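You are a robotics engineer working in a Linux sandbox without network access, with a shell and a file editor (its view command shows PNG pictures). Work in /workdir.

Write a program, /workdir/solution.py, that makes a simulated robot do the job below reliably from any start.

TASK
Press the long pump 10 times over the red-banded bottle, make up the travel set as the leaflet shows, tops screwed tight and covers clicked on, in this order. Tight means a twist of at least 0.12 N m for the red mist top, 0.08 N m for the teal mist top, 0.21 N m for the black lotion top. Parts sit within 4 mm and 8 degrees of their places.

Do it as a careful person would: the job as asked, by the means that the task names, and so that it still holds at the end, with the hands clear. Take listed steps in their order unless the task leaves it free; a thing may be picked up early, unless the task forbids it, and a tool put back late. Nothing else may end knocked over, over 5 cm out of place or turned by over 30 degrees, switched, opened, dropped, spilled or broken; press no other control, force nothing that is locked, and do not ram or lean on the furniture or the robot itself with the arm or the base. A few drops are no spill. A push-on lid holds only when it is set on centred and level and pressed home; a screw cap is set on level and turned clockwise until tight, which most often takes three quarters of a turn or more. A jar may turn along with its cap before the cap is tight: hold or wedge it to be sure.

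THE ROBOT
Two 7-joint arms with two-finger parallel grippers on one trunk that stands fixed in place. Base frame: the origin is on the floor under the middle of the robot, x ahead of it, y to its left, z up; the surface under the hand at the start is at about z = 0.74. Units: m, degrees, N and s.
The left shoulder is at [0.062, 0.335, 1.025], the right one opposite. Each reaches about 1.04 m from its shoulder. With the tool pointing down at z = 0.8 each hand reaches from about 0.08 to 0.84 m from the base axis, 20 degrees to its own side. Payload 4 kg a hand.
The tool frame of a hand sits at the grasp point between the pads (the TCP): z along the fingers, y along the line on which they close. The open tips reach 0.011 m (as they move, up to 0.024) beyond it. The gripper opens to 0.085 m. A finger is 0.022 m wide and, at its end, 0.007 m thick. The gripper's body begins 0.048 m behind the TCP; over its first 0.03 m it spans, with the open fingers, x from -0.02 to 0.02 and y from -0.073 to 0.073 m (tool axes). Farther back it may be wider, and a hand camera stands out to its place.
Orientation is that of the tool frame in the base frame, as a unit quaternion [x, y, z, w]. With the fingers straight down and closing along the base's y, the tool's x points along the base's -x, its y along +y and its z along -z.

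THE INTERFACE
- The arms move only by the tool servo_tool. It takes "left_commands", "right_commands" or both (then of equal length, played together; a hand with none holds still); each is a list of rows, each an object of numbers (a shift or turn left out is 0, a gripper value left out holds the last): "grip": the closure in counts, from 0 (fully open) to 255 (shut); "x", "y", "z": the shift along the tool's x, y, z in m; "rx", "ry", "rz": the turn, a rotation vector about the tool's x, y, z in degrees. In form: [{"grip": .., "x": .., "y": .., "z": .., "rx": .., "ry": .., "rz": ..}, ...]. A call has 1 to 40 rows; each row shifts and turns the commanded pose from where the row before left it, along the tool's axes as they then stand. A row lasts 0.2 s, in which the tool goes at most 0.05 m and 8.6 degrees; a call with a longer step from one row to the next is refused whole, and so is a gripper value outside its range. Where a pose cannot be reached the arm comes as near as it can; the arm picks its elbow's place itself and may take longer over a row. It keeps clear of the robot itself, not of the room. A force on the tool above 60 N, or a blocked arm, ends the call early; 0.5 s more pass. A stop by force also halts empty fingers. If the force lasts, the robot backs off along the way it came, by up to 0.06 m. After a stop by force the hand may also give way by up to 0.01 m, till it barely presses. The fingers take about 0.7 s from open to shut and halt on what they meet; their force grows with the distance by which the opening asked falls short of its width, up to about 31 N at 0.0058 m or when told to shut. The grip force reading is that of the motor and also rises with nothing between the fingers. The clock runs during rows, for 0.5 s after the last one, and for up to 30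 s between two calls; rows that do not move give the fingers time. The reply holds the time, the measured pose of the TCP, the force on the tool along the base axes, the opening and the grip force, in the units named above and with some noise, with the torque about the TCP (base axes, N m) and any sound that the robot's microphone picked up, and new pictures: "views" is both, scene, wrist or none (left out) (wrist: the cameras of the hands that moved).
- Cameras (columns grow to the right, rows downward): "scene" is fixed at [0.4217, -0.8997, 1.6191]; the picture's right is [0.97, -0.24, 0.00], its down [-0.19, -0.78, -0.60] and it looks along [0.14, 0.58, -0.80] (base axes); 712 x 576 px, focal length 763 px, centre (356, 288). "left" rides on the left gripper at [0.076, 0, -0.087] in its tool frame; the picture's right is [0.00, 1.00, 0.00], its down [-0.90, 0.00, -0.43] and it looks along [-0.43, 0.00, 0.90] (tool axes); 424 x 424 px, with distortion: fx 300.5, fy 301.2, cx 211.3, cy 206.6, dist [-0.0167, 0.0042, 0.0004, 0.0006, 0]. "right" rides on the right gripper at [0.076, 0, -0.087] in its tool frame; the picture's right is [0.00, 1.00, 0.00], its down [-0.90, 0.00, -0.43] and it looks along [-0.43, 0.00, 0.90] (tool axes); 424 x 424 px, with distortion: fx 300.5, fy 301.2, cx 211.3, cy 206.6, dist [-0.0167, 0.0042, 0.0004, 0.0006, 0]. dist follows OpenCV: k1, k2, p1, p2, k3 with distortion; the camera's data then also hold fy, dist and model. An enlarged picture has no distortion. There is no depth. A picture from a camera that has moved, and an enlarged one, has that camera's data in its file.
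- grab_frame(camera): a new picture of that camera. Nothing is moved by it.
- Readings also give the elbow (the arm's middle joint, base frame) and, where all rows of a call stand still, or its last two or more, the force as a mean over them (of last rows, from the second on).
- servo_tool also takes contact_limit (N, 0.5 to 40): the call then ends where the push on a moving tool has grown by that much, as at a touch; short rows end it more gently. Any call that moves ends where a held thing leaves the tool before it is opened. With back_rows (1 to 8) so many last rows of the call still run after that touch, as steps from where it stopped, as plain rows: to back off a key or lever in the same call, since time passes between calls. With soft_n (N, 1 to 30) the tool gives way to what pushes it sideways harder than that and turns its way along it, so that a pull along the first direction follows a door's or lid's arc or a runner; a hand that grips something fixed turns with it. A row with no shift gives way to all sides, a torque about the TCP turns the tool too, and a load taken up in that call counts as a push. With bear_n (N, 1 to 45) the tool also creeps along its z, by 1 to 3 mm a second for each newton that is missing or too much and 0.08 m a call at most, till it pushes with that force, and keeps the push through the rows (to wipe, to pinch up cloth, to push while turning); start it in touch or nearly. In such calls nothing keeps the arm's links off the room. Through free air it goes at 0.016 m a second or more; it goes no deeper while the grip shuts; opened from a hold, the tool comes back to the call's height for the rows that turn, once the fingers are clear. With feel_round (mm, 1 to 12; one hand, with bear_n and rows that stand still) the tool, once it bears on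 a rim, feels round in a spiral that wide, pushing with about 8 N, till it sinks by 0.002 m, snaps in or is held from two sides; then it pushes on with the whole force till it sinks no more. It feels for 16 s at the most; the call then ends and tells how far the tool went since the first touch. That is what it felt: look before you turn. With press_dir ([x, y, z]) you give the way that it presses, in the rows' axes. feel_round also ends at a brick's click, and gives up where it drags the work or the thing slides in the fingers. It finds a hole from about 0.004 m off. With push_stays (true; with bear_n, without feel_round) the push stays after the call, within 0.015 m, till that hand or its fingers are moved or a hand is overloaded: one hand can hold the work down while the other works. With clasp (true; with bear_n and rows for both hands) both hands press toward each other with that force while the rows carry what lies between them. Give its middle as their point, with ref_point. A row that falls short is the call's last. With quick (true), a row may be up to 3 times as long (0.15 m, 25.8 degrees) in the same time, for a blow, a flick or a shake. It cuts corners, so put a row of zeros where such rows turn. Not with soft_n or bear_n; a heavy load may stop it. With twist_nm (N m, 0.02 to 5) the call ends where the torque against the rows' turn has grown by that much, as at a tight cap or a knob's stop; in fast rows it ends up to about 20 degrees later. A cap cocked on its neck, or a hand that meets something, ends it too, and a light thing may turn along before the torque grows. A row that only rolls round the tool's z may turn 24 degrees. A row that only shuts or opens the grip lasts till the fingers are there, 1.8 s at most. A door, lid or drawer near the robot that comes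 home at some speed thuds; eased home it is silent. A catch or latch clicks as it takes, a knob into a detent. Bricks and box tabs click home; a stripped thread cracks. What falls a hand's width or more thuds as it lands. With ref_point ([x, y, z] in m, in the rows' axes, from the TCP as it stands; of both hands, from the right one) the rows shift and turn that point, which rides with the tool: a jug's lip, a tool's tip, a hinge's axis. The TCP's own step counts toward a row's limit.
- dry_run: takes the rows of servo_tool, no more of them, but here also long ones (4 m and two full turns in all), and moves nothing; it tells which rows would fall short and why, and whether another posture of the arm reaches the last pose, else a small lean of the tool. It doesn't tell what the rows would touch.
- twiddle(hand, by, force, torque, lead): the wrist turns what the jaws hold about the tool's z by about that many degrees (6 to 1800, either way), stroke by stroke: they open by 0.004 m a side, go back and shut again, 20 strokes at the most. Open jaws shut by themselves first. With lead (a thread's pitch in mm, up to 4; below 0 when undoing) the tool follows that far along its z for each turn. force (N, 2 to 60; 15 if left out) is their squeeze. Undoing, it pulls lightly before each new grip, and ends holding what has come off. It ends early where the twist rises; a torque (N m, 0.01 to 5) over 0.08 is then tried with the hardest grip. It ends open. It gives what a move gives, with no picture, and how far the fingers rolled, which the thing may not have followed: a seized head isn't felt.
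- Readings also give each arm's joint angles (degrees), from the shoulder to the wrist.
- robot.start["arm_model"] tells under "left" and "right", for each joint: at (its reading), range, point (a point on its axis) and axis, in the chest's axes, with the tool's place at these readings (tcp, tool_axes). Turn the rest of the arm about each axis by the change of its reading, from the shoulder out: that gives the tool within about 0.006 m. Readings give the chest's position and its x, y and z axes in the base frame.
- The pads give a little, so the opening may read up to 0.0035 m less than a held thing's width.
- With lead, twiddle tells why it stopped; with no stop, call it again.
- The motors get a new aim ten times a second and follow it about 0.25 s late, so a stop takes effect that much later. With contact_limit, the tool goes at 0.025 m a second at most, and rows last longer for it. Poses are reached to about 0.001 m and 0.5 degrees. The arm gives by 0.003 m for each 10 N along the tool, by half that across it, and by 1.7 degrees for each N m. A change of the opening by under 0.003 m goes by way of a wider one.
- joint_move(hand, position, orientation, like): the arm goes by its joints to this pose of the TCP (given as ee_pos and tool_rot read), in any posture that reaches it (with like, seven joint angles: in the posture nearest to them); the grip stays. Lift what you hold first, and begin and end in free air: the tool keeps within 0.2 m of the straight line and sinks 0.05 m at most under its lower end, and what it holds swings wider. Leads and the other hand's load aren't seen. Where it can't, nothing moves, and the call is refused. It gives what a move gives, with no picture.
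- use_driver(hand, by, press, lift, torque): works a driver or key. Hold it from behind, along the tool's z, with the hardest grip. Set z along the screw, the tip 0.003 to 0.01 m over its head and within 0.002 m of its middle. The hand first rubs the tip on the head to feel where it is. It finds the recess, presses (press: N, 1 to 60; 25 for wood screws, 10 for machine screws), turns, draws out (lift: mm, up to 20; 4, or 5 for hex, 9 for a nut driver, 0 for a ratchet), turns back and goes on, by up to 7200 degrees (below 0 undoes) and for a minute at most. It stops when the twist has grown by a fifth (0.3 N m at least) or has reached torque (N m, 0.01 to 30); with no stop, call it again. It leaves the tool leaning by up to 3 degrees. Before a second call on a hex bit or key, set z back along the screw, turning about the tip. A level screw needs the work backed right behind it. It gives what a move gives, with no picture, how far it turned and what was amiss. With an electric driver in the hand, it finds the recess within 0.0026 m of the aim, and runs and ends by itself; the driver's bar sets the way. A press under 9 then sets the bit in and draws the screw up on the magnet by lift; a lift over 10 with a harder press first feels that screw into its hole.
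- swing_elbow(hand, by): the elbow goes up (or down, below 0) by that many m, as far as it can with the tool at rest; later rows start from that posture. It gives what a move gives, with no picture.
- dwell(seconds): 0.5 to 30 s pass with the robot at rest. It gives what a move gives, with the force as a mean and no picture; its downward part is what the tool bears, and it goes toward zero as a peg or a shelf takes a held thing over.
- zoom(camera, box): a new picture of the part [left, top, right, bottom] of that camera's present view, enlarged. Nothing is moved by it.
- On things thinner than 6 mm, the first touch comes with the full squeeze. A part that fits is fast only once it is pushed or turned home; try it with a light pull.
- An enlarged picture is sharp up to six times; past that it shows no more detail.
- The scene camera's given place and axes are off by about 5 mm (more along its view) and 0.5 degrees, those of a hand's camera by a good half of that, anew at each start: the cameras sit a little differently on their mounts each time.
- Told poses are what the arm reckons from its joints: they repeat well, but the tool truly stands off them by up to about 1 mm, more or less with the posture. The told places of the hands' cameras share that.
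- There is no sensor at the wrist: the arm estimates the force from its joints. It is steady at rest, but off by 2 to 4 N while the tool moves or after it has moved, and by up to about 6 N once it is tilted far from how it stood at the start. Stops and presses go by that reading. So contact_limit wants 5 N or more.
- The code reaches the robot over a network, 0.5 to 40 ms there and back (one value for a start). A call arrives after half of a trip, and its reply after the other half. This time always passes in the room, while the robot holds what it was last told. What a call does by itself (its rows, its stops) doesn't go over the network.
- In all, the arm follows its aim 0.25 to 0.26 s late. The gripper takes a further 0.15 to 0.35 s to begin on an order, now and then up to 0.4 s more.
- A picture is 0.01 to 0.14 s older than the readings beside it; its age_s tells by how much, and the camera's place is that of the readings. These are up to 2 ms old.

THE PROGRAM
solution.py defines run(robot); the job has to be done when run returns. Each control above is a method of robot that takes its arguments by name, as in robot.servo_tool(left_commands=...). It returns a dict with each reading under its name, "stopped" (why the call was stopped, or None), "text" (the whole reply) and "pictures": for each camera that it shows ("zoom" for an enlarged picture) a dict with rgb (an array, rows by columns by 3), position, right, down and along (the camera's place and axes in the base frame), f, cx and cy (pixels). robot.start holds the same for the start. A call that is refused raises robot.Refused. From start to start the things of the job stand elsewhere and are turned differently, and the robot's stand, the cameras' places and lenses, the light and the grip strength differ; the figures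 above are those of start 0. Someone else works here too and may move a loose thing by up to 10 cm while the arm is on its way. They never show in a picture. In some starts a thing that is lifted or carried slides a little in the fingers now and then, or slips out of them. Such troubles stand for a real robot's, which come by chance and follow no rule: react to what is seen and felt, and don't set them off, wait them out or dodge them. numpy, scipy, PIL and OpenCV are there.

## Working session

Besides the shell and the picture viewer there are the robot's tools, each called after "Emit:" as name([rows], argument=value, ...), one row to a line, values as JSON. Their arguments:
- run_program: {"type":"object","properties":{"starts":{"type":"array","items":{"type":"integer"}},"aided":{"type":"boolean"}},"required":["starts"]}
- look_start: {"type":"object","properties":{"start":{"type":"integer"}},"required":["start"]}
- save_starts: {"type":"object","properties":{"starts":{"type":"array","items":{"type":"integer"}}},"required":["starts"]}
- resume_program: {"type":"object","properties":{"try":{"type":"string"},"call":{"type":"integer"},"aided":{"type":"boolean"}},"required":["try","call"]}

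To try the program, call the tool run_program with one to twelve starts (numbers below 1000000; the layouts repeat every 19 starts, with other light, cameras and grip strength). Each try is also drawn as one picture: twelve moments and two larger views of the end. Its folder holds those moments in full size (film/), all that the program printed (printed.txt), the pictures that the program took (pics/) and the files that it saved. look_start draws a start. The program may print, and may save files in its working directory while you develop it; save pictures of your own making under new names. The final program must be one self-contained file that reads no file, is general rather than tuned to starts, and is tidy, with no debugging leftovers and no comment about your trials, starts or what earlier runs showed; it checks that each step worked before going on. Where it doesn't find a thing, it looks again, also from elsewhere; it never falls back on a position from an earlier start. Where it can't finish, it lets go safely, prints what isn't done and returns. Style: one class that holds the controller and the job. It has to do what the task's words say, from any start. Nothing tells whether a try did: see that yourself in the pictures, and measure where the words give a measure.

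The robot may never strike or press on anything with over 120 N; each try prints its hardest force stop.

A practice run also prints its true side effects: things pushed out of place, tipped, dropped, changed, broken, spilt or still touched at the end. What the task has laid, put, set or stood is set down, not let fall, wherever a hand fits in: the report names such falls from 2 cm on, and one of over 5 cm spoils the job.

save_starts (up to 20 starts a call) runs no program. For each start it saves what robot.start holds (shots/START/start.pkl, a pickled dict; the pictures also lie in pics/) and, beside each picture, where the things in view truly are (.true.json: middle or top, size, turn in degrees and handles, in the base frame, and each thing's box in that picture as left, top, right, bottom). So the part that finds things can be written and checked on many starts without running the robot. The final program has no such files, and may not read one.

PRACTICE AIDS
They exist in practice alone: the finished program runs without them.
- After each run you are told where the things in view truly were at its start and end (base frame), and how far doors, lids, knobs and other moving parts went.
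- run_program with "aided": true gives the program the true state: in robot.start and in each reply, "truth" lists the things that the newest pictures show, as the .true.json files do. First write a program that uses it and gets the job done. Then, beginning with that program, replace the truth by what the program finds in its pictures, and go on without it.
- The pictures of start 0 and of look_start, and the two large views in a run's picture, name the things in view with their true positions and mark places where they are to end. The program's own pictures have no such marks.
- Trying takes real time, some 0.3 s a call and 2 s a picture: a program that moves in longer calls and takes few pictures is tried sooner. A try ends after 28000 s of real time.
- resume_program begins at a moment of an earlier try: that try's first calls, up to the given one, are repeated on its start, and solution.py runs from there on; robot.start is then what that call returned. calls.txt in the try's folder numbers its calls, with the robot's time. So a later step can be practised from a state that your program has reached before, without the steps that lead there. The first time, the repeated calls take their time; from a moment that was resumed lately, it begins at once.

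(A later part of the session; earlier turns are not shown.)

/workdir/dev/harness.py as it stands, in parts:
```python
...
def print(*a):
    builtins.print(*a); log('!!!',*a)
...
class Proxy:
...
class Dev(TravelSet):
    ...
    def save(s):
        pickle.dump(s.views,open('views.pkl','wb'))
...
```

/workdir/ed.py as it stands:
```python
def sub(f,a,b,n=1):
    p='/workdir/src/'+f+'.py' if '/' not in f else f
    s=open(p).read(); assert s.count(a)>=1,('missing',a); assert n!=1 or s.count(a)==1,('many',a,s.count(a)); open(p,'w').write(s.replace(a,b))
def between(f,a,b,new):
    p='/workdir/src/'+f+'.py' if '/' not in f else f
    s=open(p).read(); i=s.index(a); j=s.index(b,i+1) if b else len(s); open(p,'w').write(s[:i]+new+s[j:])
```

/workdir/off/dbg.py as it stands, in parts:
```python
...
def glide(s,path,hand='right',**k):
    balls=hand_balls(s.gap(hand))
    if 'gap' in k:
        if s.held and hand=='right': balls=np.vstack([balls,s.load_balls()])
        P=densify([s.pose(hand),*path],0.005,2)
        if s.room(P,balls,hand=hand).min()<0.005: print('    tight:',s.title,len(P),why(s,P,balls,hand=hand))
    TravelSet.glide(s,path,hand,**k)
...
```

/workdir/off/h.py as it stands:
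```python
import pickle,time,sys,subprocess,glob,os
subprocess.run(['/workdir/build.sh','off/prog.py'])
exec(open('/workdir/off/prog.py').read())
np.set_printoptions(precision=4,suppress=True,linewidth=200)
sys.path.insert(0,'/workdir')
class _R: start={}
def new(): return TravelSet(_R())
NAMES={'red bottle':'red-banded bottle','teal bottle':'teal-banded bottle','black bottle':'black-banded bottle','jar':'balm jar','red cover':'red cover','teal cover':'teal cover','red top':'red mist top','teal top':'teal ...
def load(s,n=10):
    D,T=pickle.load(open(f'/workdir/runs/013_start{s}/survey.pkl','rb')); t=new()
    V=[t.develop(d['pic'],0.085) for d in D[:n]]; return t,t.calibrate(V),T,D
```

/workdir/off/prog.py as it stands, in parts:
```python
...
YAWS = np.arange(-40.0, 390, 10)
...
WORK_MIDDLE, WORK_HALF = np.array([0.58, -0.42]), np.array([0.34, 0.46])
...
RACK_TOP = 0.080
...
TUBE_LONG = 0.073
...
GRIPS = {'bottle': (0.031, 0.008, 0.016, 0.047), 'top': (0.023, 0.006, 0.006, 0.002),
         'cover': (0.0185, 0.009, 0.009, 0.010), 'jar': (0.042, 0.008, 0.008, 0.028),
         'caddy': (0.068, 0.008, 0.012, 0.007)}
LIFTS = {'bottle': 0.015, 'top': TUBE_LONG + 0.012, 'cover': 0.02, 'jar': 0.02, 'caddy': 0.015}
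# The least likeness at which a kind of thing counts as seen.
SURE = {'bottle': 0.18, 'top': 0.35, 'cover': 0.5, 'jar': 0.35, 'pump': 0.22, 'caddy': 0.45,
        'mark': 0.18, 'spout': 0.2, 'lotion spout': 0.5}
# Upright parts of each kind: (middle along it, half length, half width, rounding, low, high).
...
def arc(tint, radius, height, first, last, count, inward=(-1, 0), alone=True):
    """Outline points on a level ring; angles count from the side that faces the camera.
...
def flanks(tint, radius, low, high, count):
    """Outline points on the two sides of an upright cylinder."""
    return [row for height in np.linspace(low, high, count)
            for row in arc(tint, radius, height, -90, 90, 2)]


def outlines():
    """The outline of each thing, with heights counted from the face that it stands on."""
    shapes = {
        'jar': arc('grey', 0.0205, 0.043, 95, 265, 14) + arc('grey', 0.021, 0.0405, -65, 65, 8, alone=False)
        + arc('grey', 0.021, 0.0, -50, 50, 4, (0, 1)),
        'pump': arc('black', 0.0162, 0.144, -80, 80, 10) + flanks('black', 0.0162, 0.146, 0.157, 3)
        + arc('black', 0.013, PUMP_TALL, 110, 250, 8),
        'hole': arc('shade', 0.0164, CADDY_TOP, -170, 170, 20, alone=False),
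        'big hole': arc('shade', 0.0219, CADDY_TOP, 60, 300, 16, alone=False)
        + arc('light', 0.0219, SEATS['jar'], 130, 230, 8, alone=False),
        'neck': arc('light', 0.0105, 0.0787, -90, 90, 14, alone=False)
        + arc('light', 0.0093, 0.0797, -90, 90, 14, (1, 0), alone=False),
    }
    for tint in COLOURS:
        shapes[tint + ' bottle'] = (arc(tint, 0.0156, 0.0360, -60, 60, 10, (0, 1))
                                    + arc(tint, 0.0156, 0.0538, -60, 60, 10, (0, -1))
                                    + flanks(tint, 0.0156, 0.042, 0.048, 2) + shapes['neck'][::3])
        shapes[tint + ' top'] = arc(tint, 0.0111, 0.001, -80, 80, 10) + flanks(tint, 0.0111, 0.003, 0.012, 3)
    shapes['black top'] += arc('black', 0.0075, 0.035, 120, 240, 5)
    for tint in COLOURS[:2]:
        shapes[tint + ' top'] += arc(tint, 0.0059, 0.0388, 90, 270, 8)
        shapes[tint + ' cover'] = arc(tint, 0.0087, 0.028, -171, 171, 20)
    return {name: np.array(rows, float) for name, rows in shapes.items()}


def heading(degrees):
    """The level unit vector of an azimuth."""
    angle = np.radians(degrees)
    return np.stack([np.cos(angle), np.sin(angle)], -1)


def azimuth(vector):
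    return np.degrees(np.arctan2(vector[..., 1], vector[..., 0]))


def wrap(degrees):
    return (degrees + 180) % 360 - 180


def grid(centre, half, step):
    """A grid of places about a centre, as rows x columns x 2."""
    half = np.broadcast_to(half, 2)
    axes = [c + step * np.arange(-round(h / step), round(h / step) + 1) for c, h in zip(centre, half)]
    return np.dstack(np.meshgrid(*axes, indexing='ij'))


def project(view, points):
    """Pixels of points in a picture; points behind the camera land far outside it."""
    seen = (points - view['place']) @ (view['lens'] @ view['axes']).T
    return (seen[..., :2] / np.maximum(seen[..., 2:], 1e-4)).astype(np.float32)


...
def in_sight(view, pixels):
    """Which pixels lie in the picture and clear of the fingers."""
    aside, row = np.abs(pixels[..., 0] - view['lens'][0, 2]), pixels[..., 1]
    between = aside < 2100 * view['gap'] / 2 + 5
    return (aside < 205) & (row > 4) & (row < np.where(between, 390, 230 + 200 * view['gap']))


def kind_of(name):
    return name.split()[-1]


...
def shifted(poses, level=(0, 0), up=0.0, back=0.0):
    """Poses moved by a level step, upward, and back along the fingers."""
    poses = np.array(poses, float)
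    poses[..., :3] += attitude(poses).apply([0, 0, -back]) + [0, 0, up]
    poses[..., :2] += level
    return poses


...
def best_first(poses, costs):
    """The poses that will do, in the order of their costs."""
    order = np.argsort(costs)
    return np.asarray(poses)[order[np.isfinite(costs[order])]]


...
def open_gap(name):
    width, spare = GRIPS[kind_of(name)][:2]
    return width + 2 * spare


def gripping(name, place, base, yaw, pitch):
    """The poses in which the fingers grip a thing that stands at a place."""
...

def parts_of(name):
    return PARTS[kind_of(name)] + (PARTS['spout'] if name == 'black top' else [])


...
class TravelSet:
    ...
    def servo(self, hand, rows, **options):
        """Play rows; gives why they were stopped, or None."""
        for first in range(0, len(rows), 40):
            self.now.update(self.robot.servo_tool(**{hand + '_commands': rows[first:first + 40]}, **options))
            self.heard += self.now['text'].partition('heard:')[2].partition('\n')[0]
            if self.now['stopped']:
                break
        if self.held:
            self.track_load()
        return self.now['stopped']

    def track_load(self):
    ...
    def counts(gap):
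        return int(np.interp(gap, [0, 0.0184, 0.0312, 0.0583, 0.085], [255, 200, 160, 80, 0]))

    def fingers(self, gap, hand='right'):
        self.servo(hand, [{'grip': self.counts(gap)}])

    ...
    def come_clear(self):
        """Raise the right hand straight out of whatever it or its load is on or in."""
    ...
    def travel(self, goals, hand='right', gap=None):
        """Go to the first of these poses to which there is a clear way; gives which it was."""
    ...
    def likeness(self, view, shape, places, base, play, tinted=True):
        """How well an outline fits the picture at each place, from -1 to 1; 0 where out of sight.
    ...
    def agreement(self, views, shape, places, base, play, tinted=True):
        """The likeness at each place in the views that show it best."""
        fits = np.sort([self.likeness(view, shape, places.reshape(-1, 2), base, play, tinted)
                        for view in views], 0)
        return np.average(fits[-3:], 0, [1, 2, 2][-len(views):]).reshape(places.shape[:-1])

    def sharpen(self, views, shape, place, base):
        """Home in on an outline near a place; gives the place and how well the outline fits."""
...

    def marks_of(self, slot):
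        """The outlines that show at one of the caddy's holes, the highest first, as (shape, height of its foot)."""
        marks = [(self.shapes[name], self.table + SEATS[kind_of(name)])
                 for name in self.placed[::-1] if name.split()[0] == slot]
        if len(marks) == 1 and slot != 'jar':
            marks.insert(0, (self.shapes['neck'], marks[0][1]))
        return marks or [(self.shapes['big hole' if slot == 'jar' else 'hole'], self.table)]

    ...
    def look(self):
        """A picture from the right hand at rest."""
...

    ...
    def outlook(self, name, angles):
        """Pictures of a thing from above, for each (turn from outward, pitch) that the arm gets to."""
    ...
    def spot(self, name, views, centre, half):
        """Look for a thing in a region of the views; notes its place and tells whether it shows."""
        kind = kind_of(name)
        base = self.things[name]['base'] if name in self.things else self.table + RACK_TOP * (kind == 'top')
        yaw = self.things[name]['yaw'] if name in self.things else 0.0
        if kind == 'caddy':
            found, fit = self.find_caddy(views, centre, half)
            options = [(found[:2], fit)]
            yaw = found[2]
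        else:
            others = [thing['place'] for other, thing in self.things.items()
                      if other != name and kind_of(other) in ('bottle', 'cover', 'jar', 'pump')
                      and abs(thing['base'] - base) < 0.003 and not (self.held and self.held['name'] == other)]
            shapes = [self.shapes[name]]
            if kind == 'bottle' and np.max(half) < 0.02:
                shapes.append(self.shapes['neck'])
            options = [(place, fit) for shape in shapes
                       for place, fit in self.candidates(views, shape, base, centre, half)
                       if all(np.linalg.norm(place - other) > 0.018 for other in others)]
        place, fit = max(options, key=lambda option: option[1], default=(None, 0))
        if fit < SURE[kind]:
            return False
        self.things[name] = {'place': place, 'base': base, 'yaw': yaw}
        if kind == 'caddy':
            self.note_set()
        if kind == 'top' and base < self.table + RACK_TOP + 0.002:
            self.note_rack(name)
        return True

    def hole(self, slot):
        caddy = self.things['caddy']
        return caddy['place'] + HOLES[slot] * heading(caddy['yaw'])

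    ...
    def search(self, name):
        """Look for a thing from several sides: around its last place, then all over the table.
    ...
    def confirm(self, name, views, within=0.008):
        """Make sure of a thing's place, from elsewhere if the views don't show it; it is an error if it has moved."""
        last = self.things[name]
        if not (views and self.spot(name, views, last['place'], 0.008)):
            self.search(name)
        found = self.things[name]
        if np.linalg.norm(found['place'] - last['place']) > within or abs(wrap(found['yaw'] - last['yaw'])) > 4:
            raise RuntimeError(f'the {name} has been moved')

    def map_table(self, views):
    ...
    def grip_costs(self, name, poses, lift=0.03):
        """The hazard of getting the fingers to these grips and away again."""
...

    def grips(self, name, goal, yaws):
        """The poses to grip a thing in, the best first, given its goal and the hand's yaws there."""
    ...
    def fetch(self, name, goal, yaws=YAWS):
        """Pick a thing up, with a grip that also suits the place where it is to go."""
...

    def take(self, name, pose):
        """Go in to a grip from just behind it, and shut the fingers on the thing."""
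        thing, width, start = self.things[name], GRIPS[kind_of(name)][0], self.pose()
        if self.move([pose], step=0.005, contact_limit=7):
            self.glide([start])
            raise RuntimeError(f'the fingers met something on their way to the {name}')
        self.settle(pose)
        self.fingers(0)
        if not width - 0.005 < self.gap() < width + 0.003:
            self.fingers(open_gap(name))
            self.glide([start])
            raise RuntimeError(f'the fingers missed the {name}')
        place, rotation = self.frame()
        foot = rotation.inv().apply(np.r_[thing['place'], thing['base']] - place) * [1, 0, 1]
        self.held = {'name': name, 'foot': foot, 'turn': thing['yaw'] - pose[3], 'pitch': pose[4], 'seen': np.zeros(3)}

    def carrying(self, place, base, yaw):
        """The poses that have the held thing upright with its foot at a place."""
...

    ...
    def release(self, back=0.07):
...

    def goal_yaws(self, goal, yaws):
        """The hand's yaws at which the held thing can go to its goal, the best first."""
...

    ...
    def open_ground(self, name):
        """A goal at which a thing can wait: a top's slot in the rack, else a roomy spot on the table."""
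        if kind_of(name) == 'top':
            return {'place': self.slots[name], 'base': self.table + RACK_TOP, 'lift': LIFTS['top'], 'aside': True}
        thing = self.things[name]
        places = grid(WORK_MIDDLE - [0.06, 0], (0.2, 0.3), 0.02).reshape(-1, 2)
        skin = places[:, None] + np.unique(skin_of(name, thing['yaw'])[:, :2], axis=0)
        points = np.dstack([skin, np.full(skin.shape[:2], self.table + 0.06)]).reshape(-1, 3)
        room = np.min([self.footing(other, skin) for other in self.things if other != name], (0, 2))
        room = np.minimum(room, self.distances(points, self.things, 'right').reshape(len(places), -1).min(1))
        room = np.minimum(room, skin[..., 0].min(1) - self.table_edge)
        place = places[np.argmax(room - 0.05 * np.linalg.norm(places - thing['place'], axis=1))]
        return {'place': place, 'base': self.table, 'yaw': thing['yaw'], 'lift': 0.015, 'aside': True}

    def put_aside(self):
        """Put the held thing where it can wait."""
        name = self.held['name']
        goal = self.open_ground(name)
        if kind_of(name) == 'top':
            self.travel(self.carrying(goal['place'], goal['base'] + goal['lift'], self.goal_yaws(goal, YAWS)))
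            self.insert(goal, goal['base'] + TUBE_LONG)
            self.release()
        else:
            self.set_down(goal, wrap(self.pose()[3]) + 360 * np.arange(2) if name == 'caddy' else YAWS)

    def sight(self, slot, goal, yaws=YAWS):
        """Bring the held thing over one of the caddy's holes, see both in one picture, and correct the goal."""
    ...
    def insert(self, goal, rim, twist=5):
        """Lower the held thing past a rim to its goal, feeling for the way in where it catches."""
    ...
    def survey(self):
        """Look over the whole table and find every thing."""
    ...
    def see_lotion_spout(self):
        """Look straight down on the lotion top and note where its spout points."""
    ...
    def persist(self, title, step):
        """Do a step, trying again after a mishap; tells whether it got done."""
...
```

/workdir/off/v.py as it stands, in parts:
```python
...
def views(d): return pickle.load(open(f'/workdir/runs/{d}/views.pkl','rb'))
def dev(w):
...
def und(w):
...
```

View /workdir/v/a.png

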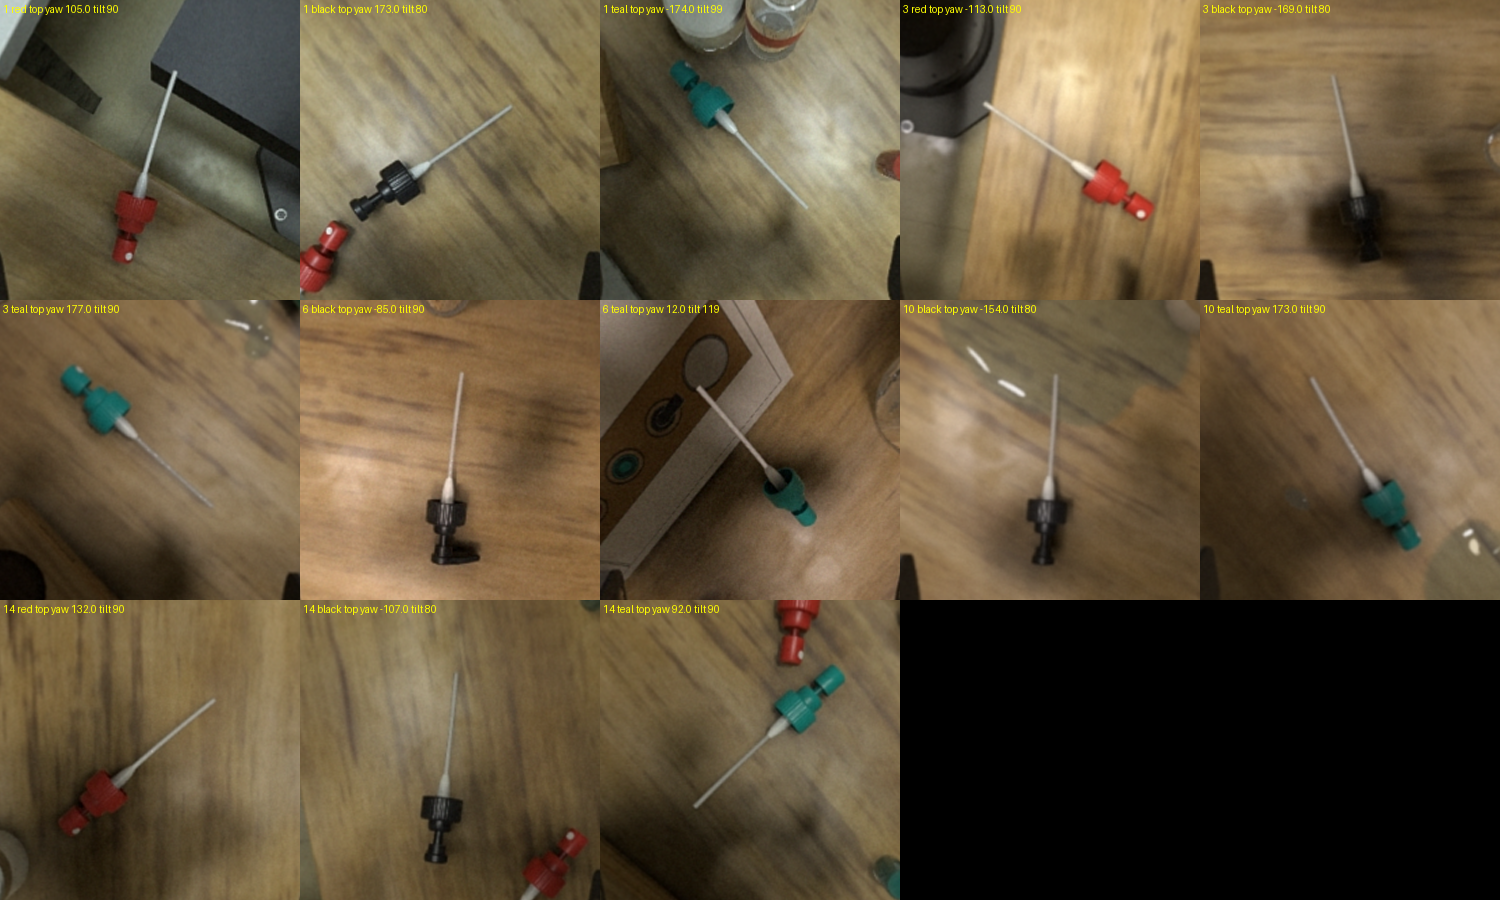

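```bash
cd /workdir && export PYTHONPATH=$PYTHONPATH:off OMP_NUM_THREADS=1 && cat ed.py && cp off/prog.py off/prog_old.py && python3 - <<'E'
from ed import *
between('c_see','    def likeness(self','        pixels = project(view, points)\n        across','''    def likeness(self, view, shape, feet, axes, play, tinted):
        """How well an outline fits the picture at each foot and axis, from -1 to 1; 0 where out of sight.

        play is how far off, in metres, the place may be and still fit.  Unless tinted, the
        edges alone count, which places them more exactly.
        """
        radius, height, angle, out, up, alone = shape[:, :6].T[..., None]
        weights, lower, upper = np.split(shape[:, 6:].astype(np.float32), 3, 1)
        seen = in_sight(view, project(view, feet + height.mean() * axes))
        fit = np.zeros(len(feet))
        if not seen.any():
            return fit
        feet, axes = feet[seen, None], axes[seen, None]
        side = np.cross(axes, view['place'] - feet)
        far = np.linalg.norm(side, axis=2, keepdims=True)
        turn = angle / 90 * np.arccos(np.minimum(radius / far, 0.5))
        way = np.cos(turn) * np.cross(side / far, axes) + np.sin(turn) * (side / far)
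        points, inward = feet + radius * way + height * axes, out * way + up * axes
''')
E
sed -n '/def likeness/,/def sharpen/p' src/c_see.py
```

```text
def sub(f,a,b,n=1):
    p='/workdir/src/'+f+'.py' if '/' not in f else f
    s=open(p).read(); assert s.count(a)>=1,('missing',a); assert n!=1 or s.count(a)==1,('many',a,s.count(a)); open(p,'w').write(s.replace(a,b))
def between(f,a,b,new):
    p='/workdir/src/'+f+'.py' if '/' not in f else f
    s=open(p).read(); i=s.index(a); j=s.index(b,i+1) if b else len(s); open(p,'w').write(s[:i]+new+s[j:])
    def likeness(self, view, shape, feet, axes, play, tinted):
        """How well an outline fits the picture at each foot and axis, from -1 to 1; 0 where out of sight.

        play is how far off, in metres, the place may be and still fit.  Unless tinted, the
        edges alone count, which places them more exactly.
        """
        radius, height, angle, out, up, alone = shape[:, :6].T[..., None]
        weights, lower, upper = np.split(shape[:, 6:].astype(np.float32), 3, 1)
        seen = in_sight(view, project(view, feet + height.mean() * axes))
        fit = np.zeros(len(feet))
        if not seen.any():
            return fit
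        feet, axes = feet[seen, None], axes[seen, None]
        side = np.cross(axes, view['place'] - feet)
        far = np.linalg.norm(side, axis=2, keepdims=True)
        turn = angle / 90 * np.arccos(np.minimum(radius / far, 0.5))
        way = np.cos(turn) * np.cross(side / far, axes) + np.sin(turn) * (side / far)
        points, inward = feet + radius * way + height * axes, out * way + up * axes
        pixels = project(view, points)
        across = project(view, points + 0.001 * inward) - pixels
        length = np.maximum(1.6, play * view['lens'][0, 0] / np.linalg.norm(points - view['place'], axis=2))
        across *= (length / (np.linalg.norm(across, axis=2) + 1e-6))[..., None]
        inner, outer, beyond = (sample(view['image'], pixels + k * across) for k in (1, -1, -2.2))
        edges = ((inner - outer) * weights).sum(2)
        if tinted:
            within, without = (np.clip(np.minimum(colour - lower, upper - colour).min(2) / 0.15 + slack, 0, 1)
                               for colour, slack in ((inner, 1), (beyond, 0.3)))
            marks = np.tanh(edges) * within * (1 - alone * without)
            fit[seen] = marks.mean(1) - 0.5 * marks.std(1)
        else:
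            fit[seen] = np.tanh(edges / 2).mean(1)
        return fit

    def agreement(self, views, shape, places, base, play, tinted=True):
        """The likeness at each place in the views that show it best."""
        fits = np.sort([self.likeness(view, shape, places.reshape(-1, 2), base, play, tinted)
                        for view in views], 0)
        return np.average(fits[-3:], 0, [1, 2, 2][-len(views):]).reshape(places.shape[:-1])

    def sharpen(self, views, shape, place, base):
```

```bash
cd /workdir && export PYTHONPATH=$PYTHONPATH:off OMP_NUM_THREADS=1 && python3 - <<'E'
from ed import *
sub('c_see',"radius, height, angle, out, up, alone = shape[:, :6].T[..., None]","radius, height, angle, out, up = shape[:, :5].T[..., None]")
sub('c_see',"(1 - alone * without)","(1 - shape[:, 5] * without)")
between('c_see','    def agreement(self','    def sharpen(','''    def agreement(self, views, shape, places, base, play, tinted=True, axes=(0, 0, 1)):
        """The likeness at each place in the views that show it best."""
        feet = np.c_[places.reshape(-1, 2), np.broadcast_to(base, places.size // 2)]
        axes = np.broadcast_to(axes, feet.shape)
        fits = np.sort([self.likeness(view, shape, feet, axes, play, tinted) for view in views], 0)
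        return np.average(fits[-3:], 0, [1, 2, 2][-len(views):]).reshape(places.shape[:-1])

''')
sub('c_see','    def marks_of(self','''    def find_lying(self, name, views, centre, half):
        """The likeliest pose of a thing on its side, as (x, y, z of its foot, azimuth, slope), and its fit."""
        def fits(poses, shape, play):
            return self.agreement(views, shape, poses[:, :2], poses[:, 2], play, axes=pointing(*poses[:, 3:].T))

        shape, random = self.shapes['lying ' + name], np.random.default_rng(0)
        places, rest = grid(centre, half, 0.005).reshape(-1, 2), self.table + GRIPS[kind_of(name)][0] / 2
        groups = [np.c_[places, np.tile([rest, yaw, 0], (len(places), 1))] for yaw in range(0, 360, 20)]
        marks = np.concatenate([fits(group, shape[shape[:, 1] >= 0][::2], 0.003) for group in groups])
        poses = np.vstack(groups)
        for scale in 0.8 ** np.arange(14):
            poses = np.repeat(poses[np.argsort(-marks)[:int(100 * scale) + 20]], 25, 0)
            poses += scale * random.normal(0, [0.002, 0.002, 0.002, 6, 6], poses.shape)
            marks = fits(poses, shape, 0.0012 + 0.0018 * scale)
        best = np.argsort(-marks)[:20]
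        return np.median(poses[best], 0), marks[best].mean()

    def marks_of(self''')
sub('a_head',"def azimuth(vector):",'''def pointing(degrees, slope):
    """The unit vector of an azimuth that rises by a slope."""
    level, rise = np.moveaxis(heading(slope), -1, 0)
    return np.concatenate([heading(degrees) * level[..., None], rise[..., None]], -1)


def azimuth(vector):''')
sub('a_head',"""    shapes['black top'] += arc""","""        shapes[f'lying {tint} top'] = (flanks(tint, 0.0113, 0.003, 0.012, 4) + arc(tint, 0.0113, 0, -60, 60, 4, (0, 1))
                                       + arc(tint, 0.0113, 0.015, -80, 80, 2, (0, -1), alone=False)
                                       + flanks(tint, 0.0061, 0.031, 0.036, 3)
                                       + flanks('grey', 0.0017, -0.068, -0.02, 6))
    shapes['black top'] += arc""")
E
cat > off/q.py <<'E'
from v import *
N={'red top':'red mist top','teal top':'teal mist top','black top':'black lotion top'}
ims=[];L=[]
for d in (1,3,6,10,14):
  V=views('028_start%d'%d); F=[w for w in V if w['title']=='final']
  TT={}
  for w in F: TT.update(w['truth'])
  t=dev(F[0])[0]; vs=[dev(w)[1] for w in F]
  for n in N:
    T=TT.get(N[n]); t0=time.time()
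    p,f=t.find_lying(n,vs,WORK_MIDDLE,WORK_HALF); c=p[:3]-0.026*pointing(p[3],p[4])
    print(d,n,'fit %.2f'%f,p,'err',T and ((c-T['centre'])*1000).round(1),T and (T['centre'],90-T.get('tilt',0)),'%.1fs'%(time.time()-t0))
E
python3 off/q.py
```

```text
1 red top fit 0.35 [  0.5178   0.0032   0.7614 280.5557 -31.1792] err [306.8 462.1  22.9] ([0.207, -0.437, 0.752], 0) 7.4s
1 teal top fit 0.73 [  0.5102  -0.3388   0.7518 272.5137 -11.6824] err [-0.9  1.6 -0.9] ([0.51, -0.315, 0.758], -9) 6.8s
1 black top fit 0.57 [  0.3202  -0.424    0.7536 174.2671   9.8477] err [ 0.6  0.5 -1.9] ([0.345, -0.427, 0.751], 10) 6.7s
3 red top fit 0.73 [  0.3346  -0.2206   0.7526 337.159   -1.2506] err [0.6 1.5 1.2] ([0.31, -0.212, 0.752], 0) 6.8s
3 teal top fit 0.67 [  0.4955  -0.4251   0.7508 268.0744  -2.1557] err [ 0.4  2.9 -0.2] ([0.496, -0.402, 0.752], 0) 6.7s
3 black top fit 0.28 [  0.4405  -0.2928   0.7546 191.8474  10.1278] err [ 2.5  2.5 -1. ] ([0.463, -0.29, 0.751], 10) 6.8s
6 red top fit 0.28 [  0.5706  -0.0075   0.7646 258.772  -14.5514] err [535.5 641.2 759.1] ([0.04, -0.624, 0.012], 0) 6.5s
6 teal top fit 0.46 [  0.7956  -0.4449   0.7644 170.5827 -29.4058] err [-0.1 -0.6  0.2] ([0.818, -0.448, 0.777], -29) 6.3s
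6 black top fit 0.51 [  0.3707  -0.5261   0.7524 184.401    1.4188] err [ 0.6 -2.1 -0.2] ([0.396, -0.522, 0.752], 0) 6.8s
10 red top fit 0.25 [  0.5725   0.0178   0.7537 110.554   35.8663] err [470.9 306.1 726.4] ([0.109, -0.308, 0.012], 0) 6.6s
10 teal top fit 0.80 [ 0.4865 -0.5245  0.7487 80.6871  3.2937] err [-2.7 -1.1 -4.8] ([0.485, -0.549, 0.752], 0) 6.9s
10 black top fit 0.48 [  0.3677  -0.4357   0.7507 206.2552   7.9022] err [-1.2  0.7 -3.9] ([0.392, -0.425, 0.751], 10) 6.8s
14 red top fit 0.70 [ 0.3487 -0.4502  0.752  40.5127 -0.5026] err [-0.1  1.9  0.2] ([0.329, -0.469, 0.752], 0) 6.6s
14 teal top fit 0.77 [  0.3997  -0.4018   0.7523 182.9637   0.7206] err [ 0.7  1.5 -0. ] ([0.425, -0.402, 0.752], 0) 6.7s
14 black top fit 0.46 [  0.303   -0.3889   0.7545 253.0836   9.4498] err [-1.5  1.6 -0.8] ([0.312, -0.366, 0.751], 10) 6.5s
```

```bash
cd /workdir && export PYTHONPATH=$PYTHONPATH:off OMP_NUM_THREADS=1 && python3 - <<'E'
from ed import *
sub('a_head',"'mark': 0.18, 'spout': 0.2, 'lotion spout': 0.5}","'mark': 0.18, 'spout': 0.2, 'lotion spout': 0.5, 'lying': 0.4}")
sub('c_see','''        kind = kind_of(name)
        base = self.things[name]['base'] if name''','''        if self.lies(name):
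            return self.spot_lying(name, views, centre, half)
        kind = kind_of(name)
        base = self.things[name]['base'] if name''')
sub('c_see','''        if fit < SURE[kind]:
            return False
''','''        if fit < SURE[kind]:
            return len(views) > 1 and name in self.things and self.spot_lying(name, views, centre, half)
''')
sub('c_see','''    def hole(self, slot):''','''    def spot_lying(self, name, views, centre, half):
        """The same for a thing that has fallen on its side."""
        if 'lying ' + name not in self.shapes:
            return False
        pose, fit = self.find_lying(name, views, centre, half)
        if fit > SURE['lying']:
            self.things[name] = {'place': pose[:2], 'base': pose[2], 'yaw': pose[3], 'slope': pose[4]}
        return fit > SURE['lying']

    def lies(self, name):
        return 'slope' in self.things.get(name, ())

    def hole(self, slot):''')
sub('c_see','''        if not (views and self.spot(name, views, last['place'], 0.008)):
            self.search(name)
        found = self.things[name]
        if np.linalg.norm(found['place'] - last['place']) > within or abs(wrap(found['yaw'] - last['yaw'])) > 4:
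''','''        if not (views and self.spot(name, views, last['place'], 0.008)):
            self.search(name)
        found = self.things[name]
        if (np.linalg.norm(found['place'] - last['place']) > within or abs(wrap(found['yaw'] - last['yaw'])) > 4
                or found.keys() != last.keys()):
''')
sub('d_job','''        if self.held:
            return
        poses = self.grips(name, goal, yaws)
''','''        if self.lies(name):
            self.gather(name)
        if self.held and self.held['fallen']:
            self.put_aside()
        if self.held:
            return
        poses = self.grips(name, goal, yaws)
''')
sub('d_job','''    def take(self, name, pose):''','''    def gather(self, name):
        """Pick up a thing that lies on its side, leaning over its head so that it can be stood up."""
        self.confirm(name, self.outlook(name, ((40, 25), (110, 10), (190, -25))))
        thing, goal = self.things[name], self.open_ground(name)
        width, _, _, floor = GRIPS[kind_of(name)]
        middle = np.r_[thing['place'], thing['base']] + WAIST[kind_of(name)] * pointing(thing['yaw'], thing['slope'])
        base = max(middle[2] - width / 2, self.table) + 0.003 - floor
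        poses, costs = [], []
        for yaw, pitch in itertools.product(wrap(thing['yaw']) + 180 * np.arange(-1, 4), range(-55, 45, 5)):
            upright = pitch + righting(thing, yaw)
            if -90 <= upright <= 60:
                poses.append(gripping(name, middle, base, yaw, pitch))
                there = gripping(name, goal['place'], goal['base'], YAWS, upright)
                costs.append(abs(upright) / 60 + np.min(self.grip_costs(name, there, goal['lift'])
                                                        + np.abs(YAWS - yaw) / 300))
        poses = best_first(poses, costs + self.grip_costs(name, np.array(poses)))
        pose = poses[self.travel(shifted(poses, back=0.05), gap=open_gap(name))]
        self.take(name, pose)
        self.glide([shifted(pose, up=0.03)], step=0.01)

    def take(self, name, pose):''')
sub('d_job',"""        self.held = {'name': name, 'foot': foot, 'turn': thing['yaw'] - pose[3], 'pitch': pose[4], 'seen': np.zeros(3)}
""","""        self.held = {'name': name, 'foot': foot, 'turn': thing['yaw'] - pose[3], 'seen': np.zeros(3),
                     'pitch': pose[4] + righting(thing, pose[3]), 'fallen': self.lies(name)}
""")
sub('a_head','''def parts_of(name):''','''def righting(thing, yaw):
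    """The change of pitch by which a hand at a yaw stands a thing upright."""
    return (90 - thing.get('slope', 90)) * np.cos(np.radians(thing['yaw'] - yaw))


def parts_of(name):''')
sub('a_head',"LIFTS = {","WAIST = {'top': 0.0075, 'cover': 0.02}  # how far from its foot a thing is gripped when it lies on its side\nLIFTS = {")
sub('d_job',"""            return {'place': self.slots[name], 'base': self.table + RACK_TOP, 'lift': LIFTS['top'], 'aside': True}
""","""            return {'place': self.slots[name], 'base': self.table + RACK_TOP + 0.007, 'lift': LIFTS['top'],
                    'aside': True}
""")
sub('d_job',"""            self.insert(goal, goal['base'] + TUBE_LONG)
            self.release()
""","""            self.insert(goal, self.table + RACK_TOP + TUBE_LONG)
            self.things[name].update(place=goal['place'], base=self.table + RACK_TOP)
            self.release()
            if name == 'black top':
                self.see_lotion_spout()
""")
E
cat > dev/drop2.py <<'E'
class Dev2(Dev):
    def find_lying(s,name,views,centre,half):
        p,f=super().find_lying(name,views,centre,half); T=s.robot.T.get(NAMES[name],{})
        c=p[:3]+(-0.026 if 'top' in name else 0.014)*pointing(p[3],p[4])
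        log('    lying',len(views),'fit %.2f'%f,p,'err',((c-T.get('centre',0))*1000).round(1),'slope',90-T.get('tilt',0),'age',s.robot.n-s.robot.seen[T['name']]); return p,f
    def line_up(s,goal,height):
        super().line_up(goal,height); s.look(); n=s.held['name']; log('    lined up',s.err(n),'pitch',s.held['pitch'],'foot',s.held['foot'])
Dev1=Dev
def begin(robot):
    n,state=pickle.loads(zlib.decompress(base64.b64decode(RESUME))) if RESUME else (0,{})
    job=Dev2(Proxy(robot,n)); job.__dict__.update(state); job.robot.job=job; return job
DROPS=['red top','black top','teal top']
def run(robot):
    job=begin(robot); job.title='survey'; job.survey(); rng=np.random.default_rng(int(abs(robot.start['right_ee_pos'][0])*1e4)); T=job.robot.T
    for name in DROPS:
        try:
            job.title='drop '+name; kind=kind_of(name); log('==',job.title)
            home=dict(job.things[name],lift=0.03,aside=True)
            job.persist('first fetch',lambda:job.fetch(name,home))
            job.things['x jar']=dict(job.things[name],base=job.table); job.things['x jar']['place']=np.array([0.5,-0.4])+rng.uniform(-.1,.1,2)
            goal=job.open_ground('x jar'); del job.things['x jar']
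            h=rng.uniform(0.10,0.17) if kind=='top' else rng.uniform(0.06,0.16)
            d=heading(rng.uniform(0,360))*0.025
            job.travel(job.carrying(goal['place']-d,job.table+h,job.goal_yaws(dict(goal,base=job.table+h),YAWS)))
            rows=job.rows('right',[shifted(job.pose(),2*d,0.01)],0.0125,8); rows[0]['grip']=job.counts(open_gap(name))
            job.servo('right',rows); job.servo('right',[{}]*8)
            try: job.fingers(0)
            except RuntimeError as e: log(e)
            job.title='recover '+name; log('==',job.title)
            ok=job.persist(job.title,lambda:job.fetch(name,home))
            log('RECOVERED',name,ok,job.err(name))
            if job.held:
                job.title='back '+name; job.persist(job.title,job.put_aside); job.look(); log('BACK',job.err(name))
        except Exception: log(traceback.format_exc()); job.held=None; job.come_clear()
        job.save()
    print('done')
E
./build.sh && cat off/dbg.py | head -40; cat build.sh; python3 off/dbg.py 0 4 2>&1 | tail -5
```

```text
from fake import *
def why(s,poses,balls,skip=(),hand='right'):
    poses=np.atleast_2d(poses); r=s.room(poses,balls,skip,hand); i,b=np.unravel_index(r.argmin(),r.shape)
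    P=poses[i,:3]+attitude(poses[i]).apply(balls[b,:3]); allof=list(s.things)+['left','right']
    d={n:s.distances(P[None],[m for m in allof if m!=n],hand)[0] for n in allof+['clutter/table']}
    n=min(d,key=lambda k:d[k]+(k!='clutter/table')*1e-9)
    return 'room %.1f pose %d %s ball %s vs %s strain %.2f'%(r.min()*1000,i,poses[i].round(3),balls[b].round(3),n,s.strain(poses,hand).max())
g0=Off.glide
def glide(s,path,hand='right',**k):
    balls=hand_balls(s.gap(hand))
    if 'gap' in k:
        if s.held and hand=='right': balls=np.vstack([balls,s.load_balls()])
        P=densify([s.pose(hand),*path],0.005,2)
        if s.room(P,balls,hand=hand).min()<0.005: print('    tight:',s.title,len(P),why(s,P,balls,hand=hand))
    TravelSet.glide(s,path,hand,**k)
Off.glide=glide
def route(s,goal,hand,gap):
    r=TravelSet.route(s,goal,hand,gap)
    if r is None:
        balls=hand_balls(max(s.gap(hand),gap or 0))
        if s.held and hand=='right': balls=np.vstack([balls,s.load_balls()])
        s.nr=getattr(s,'nr',0)+1
        if s.nr<3: print('    no route:',s.title,'FROM',why(s,s.pose(hand),balls,hand=hand),'\n        TO',why(s,goal,balls,hand=hand))
    return r
Off.route=route
if __name__=='__main__':
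    for s in sys.argv[1:]: print(s); trial(*cached(s))
#!/bin/bash
# build.sh [out] [extra files...]
cd /workdir; out=${1:-solution.py}; shift
{ cat src/a_head.py; echo; echo; cat src/b_move.py; echo; cat src/c_see.py; echo; cat src/d_job.py; for f in "$@"; do echo; echo; cat $f; done; } > $out
python3 -m py_compile $out
4
    tight: the jar 96 room 4.0 pose 87 [ 0.529 -0.428  0.915 40.    20.   ] ball [-0.006  0.     0.059  0.   ] vs black top strain 0.00
The travel set is made up.
   rb y280 p50>290 | spot [ 0.59 -0.38] -142 way -52 | cc y219 p-0>218 | rb y290 p50>290 | tb y220 p-0>220 | bb y210 p-20>210 | rt y250 p-20 | tt y220 p-10 | bt y184 p-10 | rc y210 p0>210 | tc y140 p0>180 | jj y40 p20>40
   sim 563 s, 346 calls, 49 pics, cpu 9
```

```bash
cd /workdir && ./build.sh solution.py dev/harness.py dev/drop2.py
```

```text
(no output)
```

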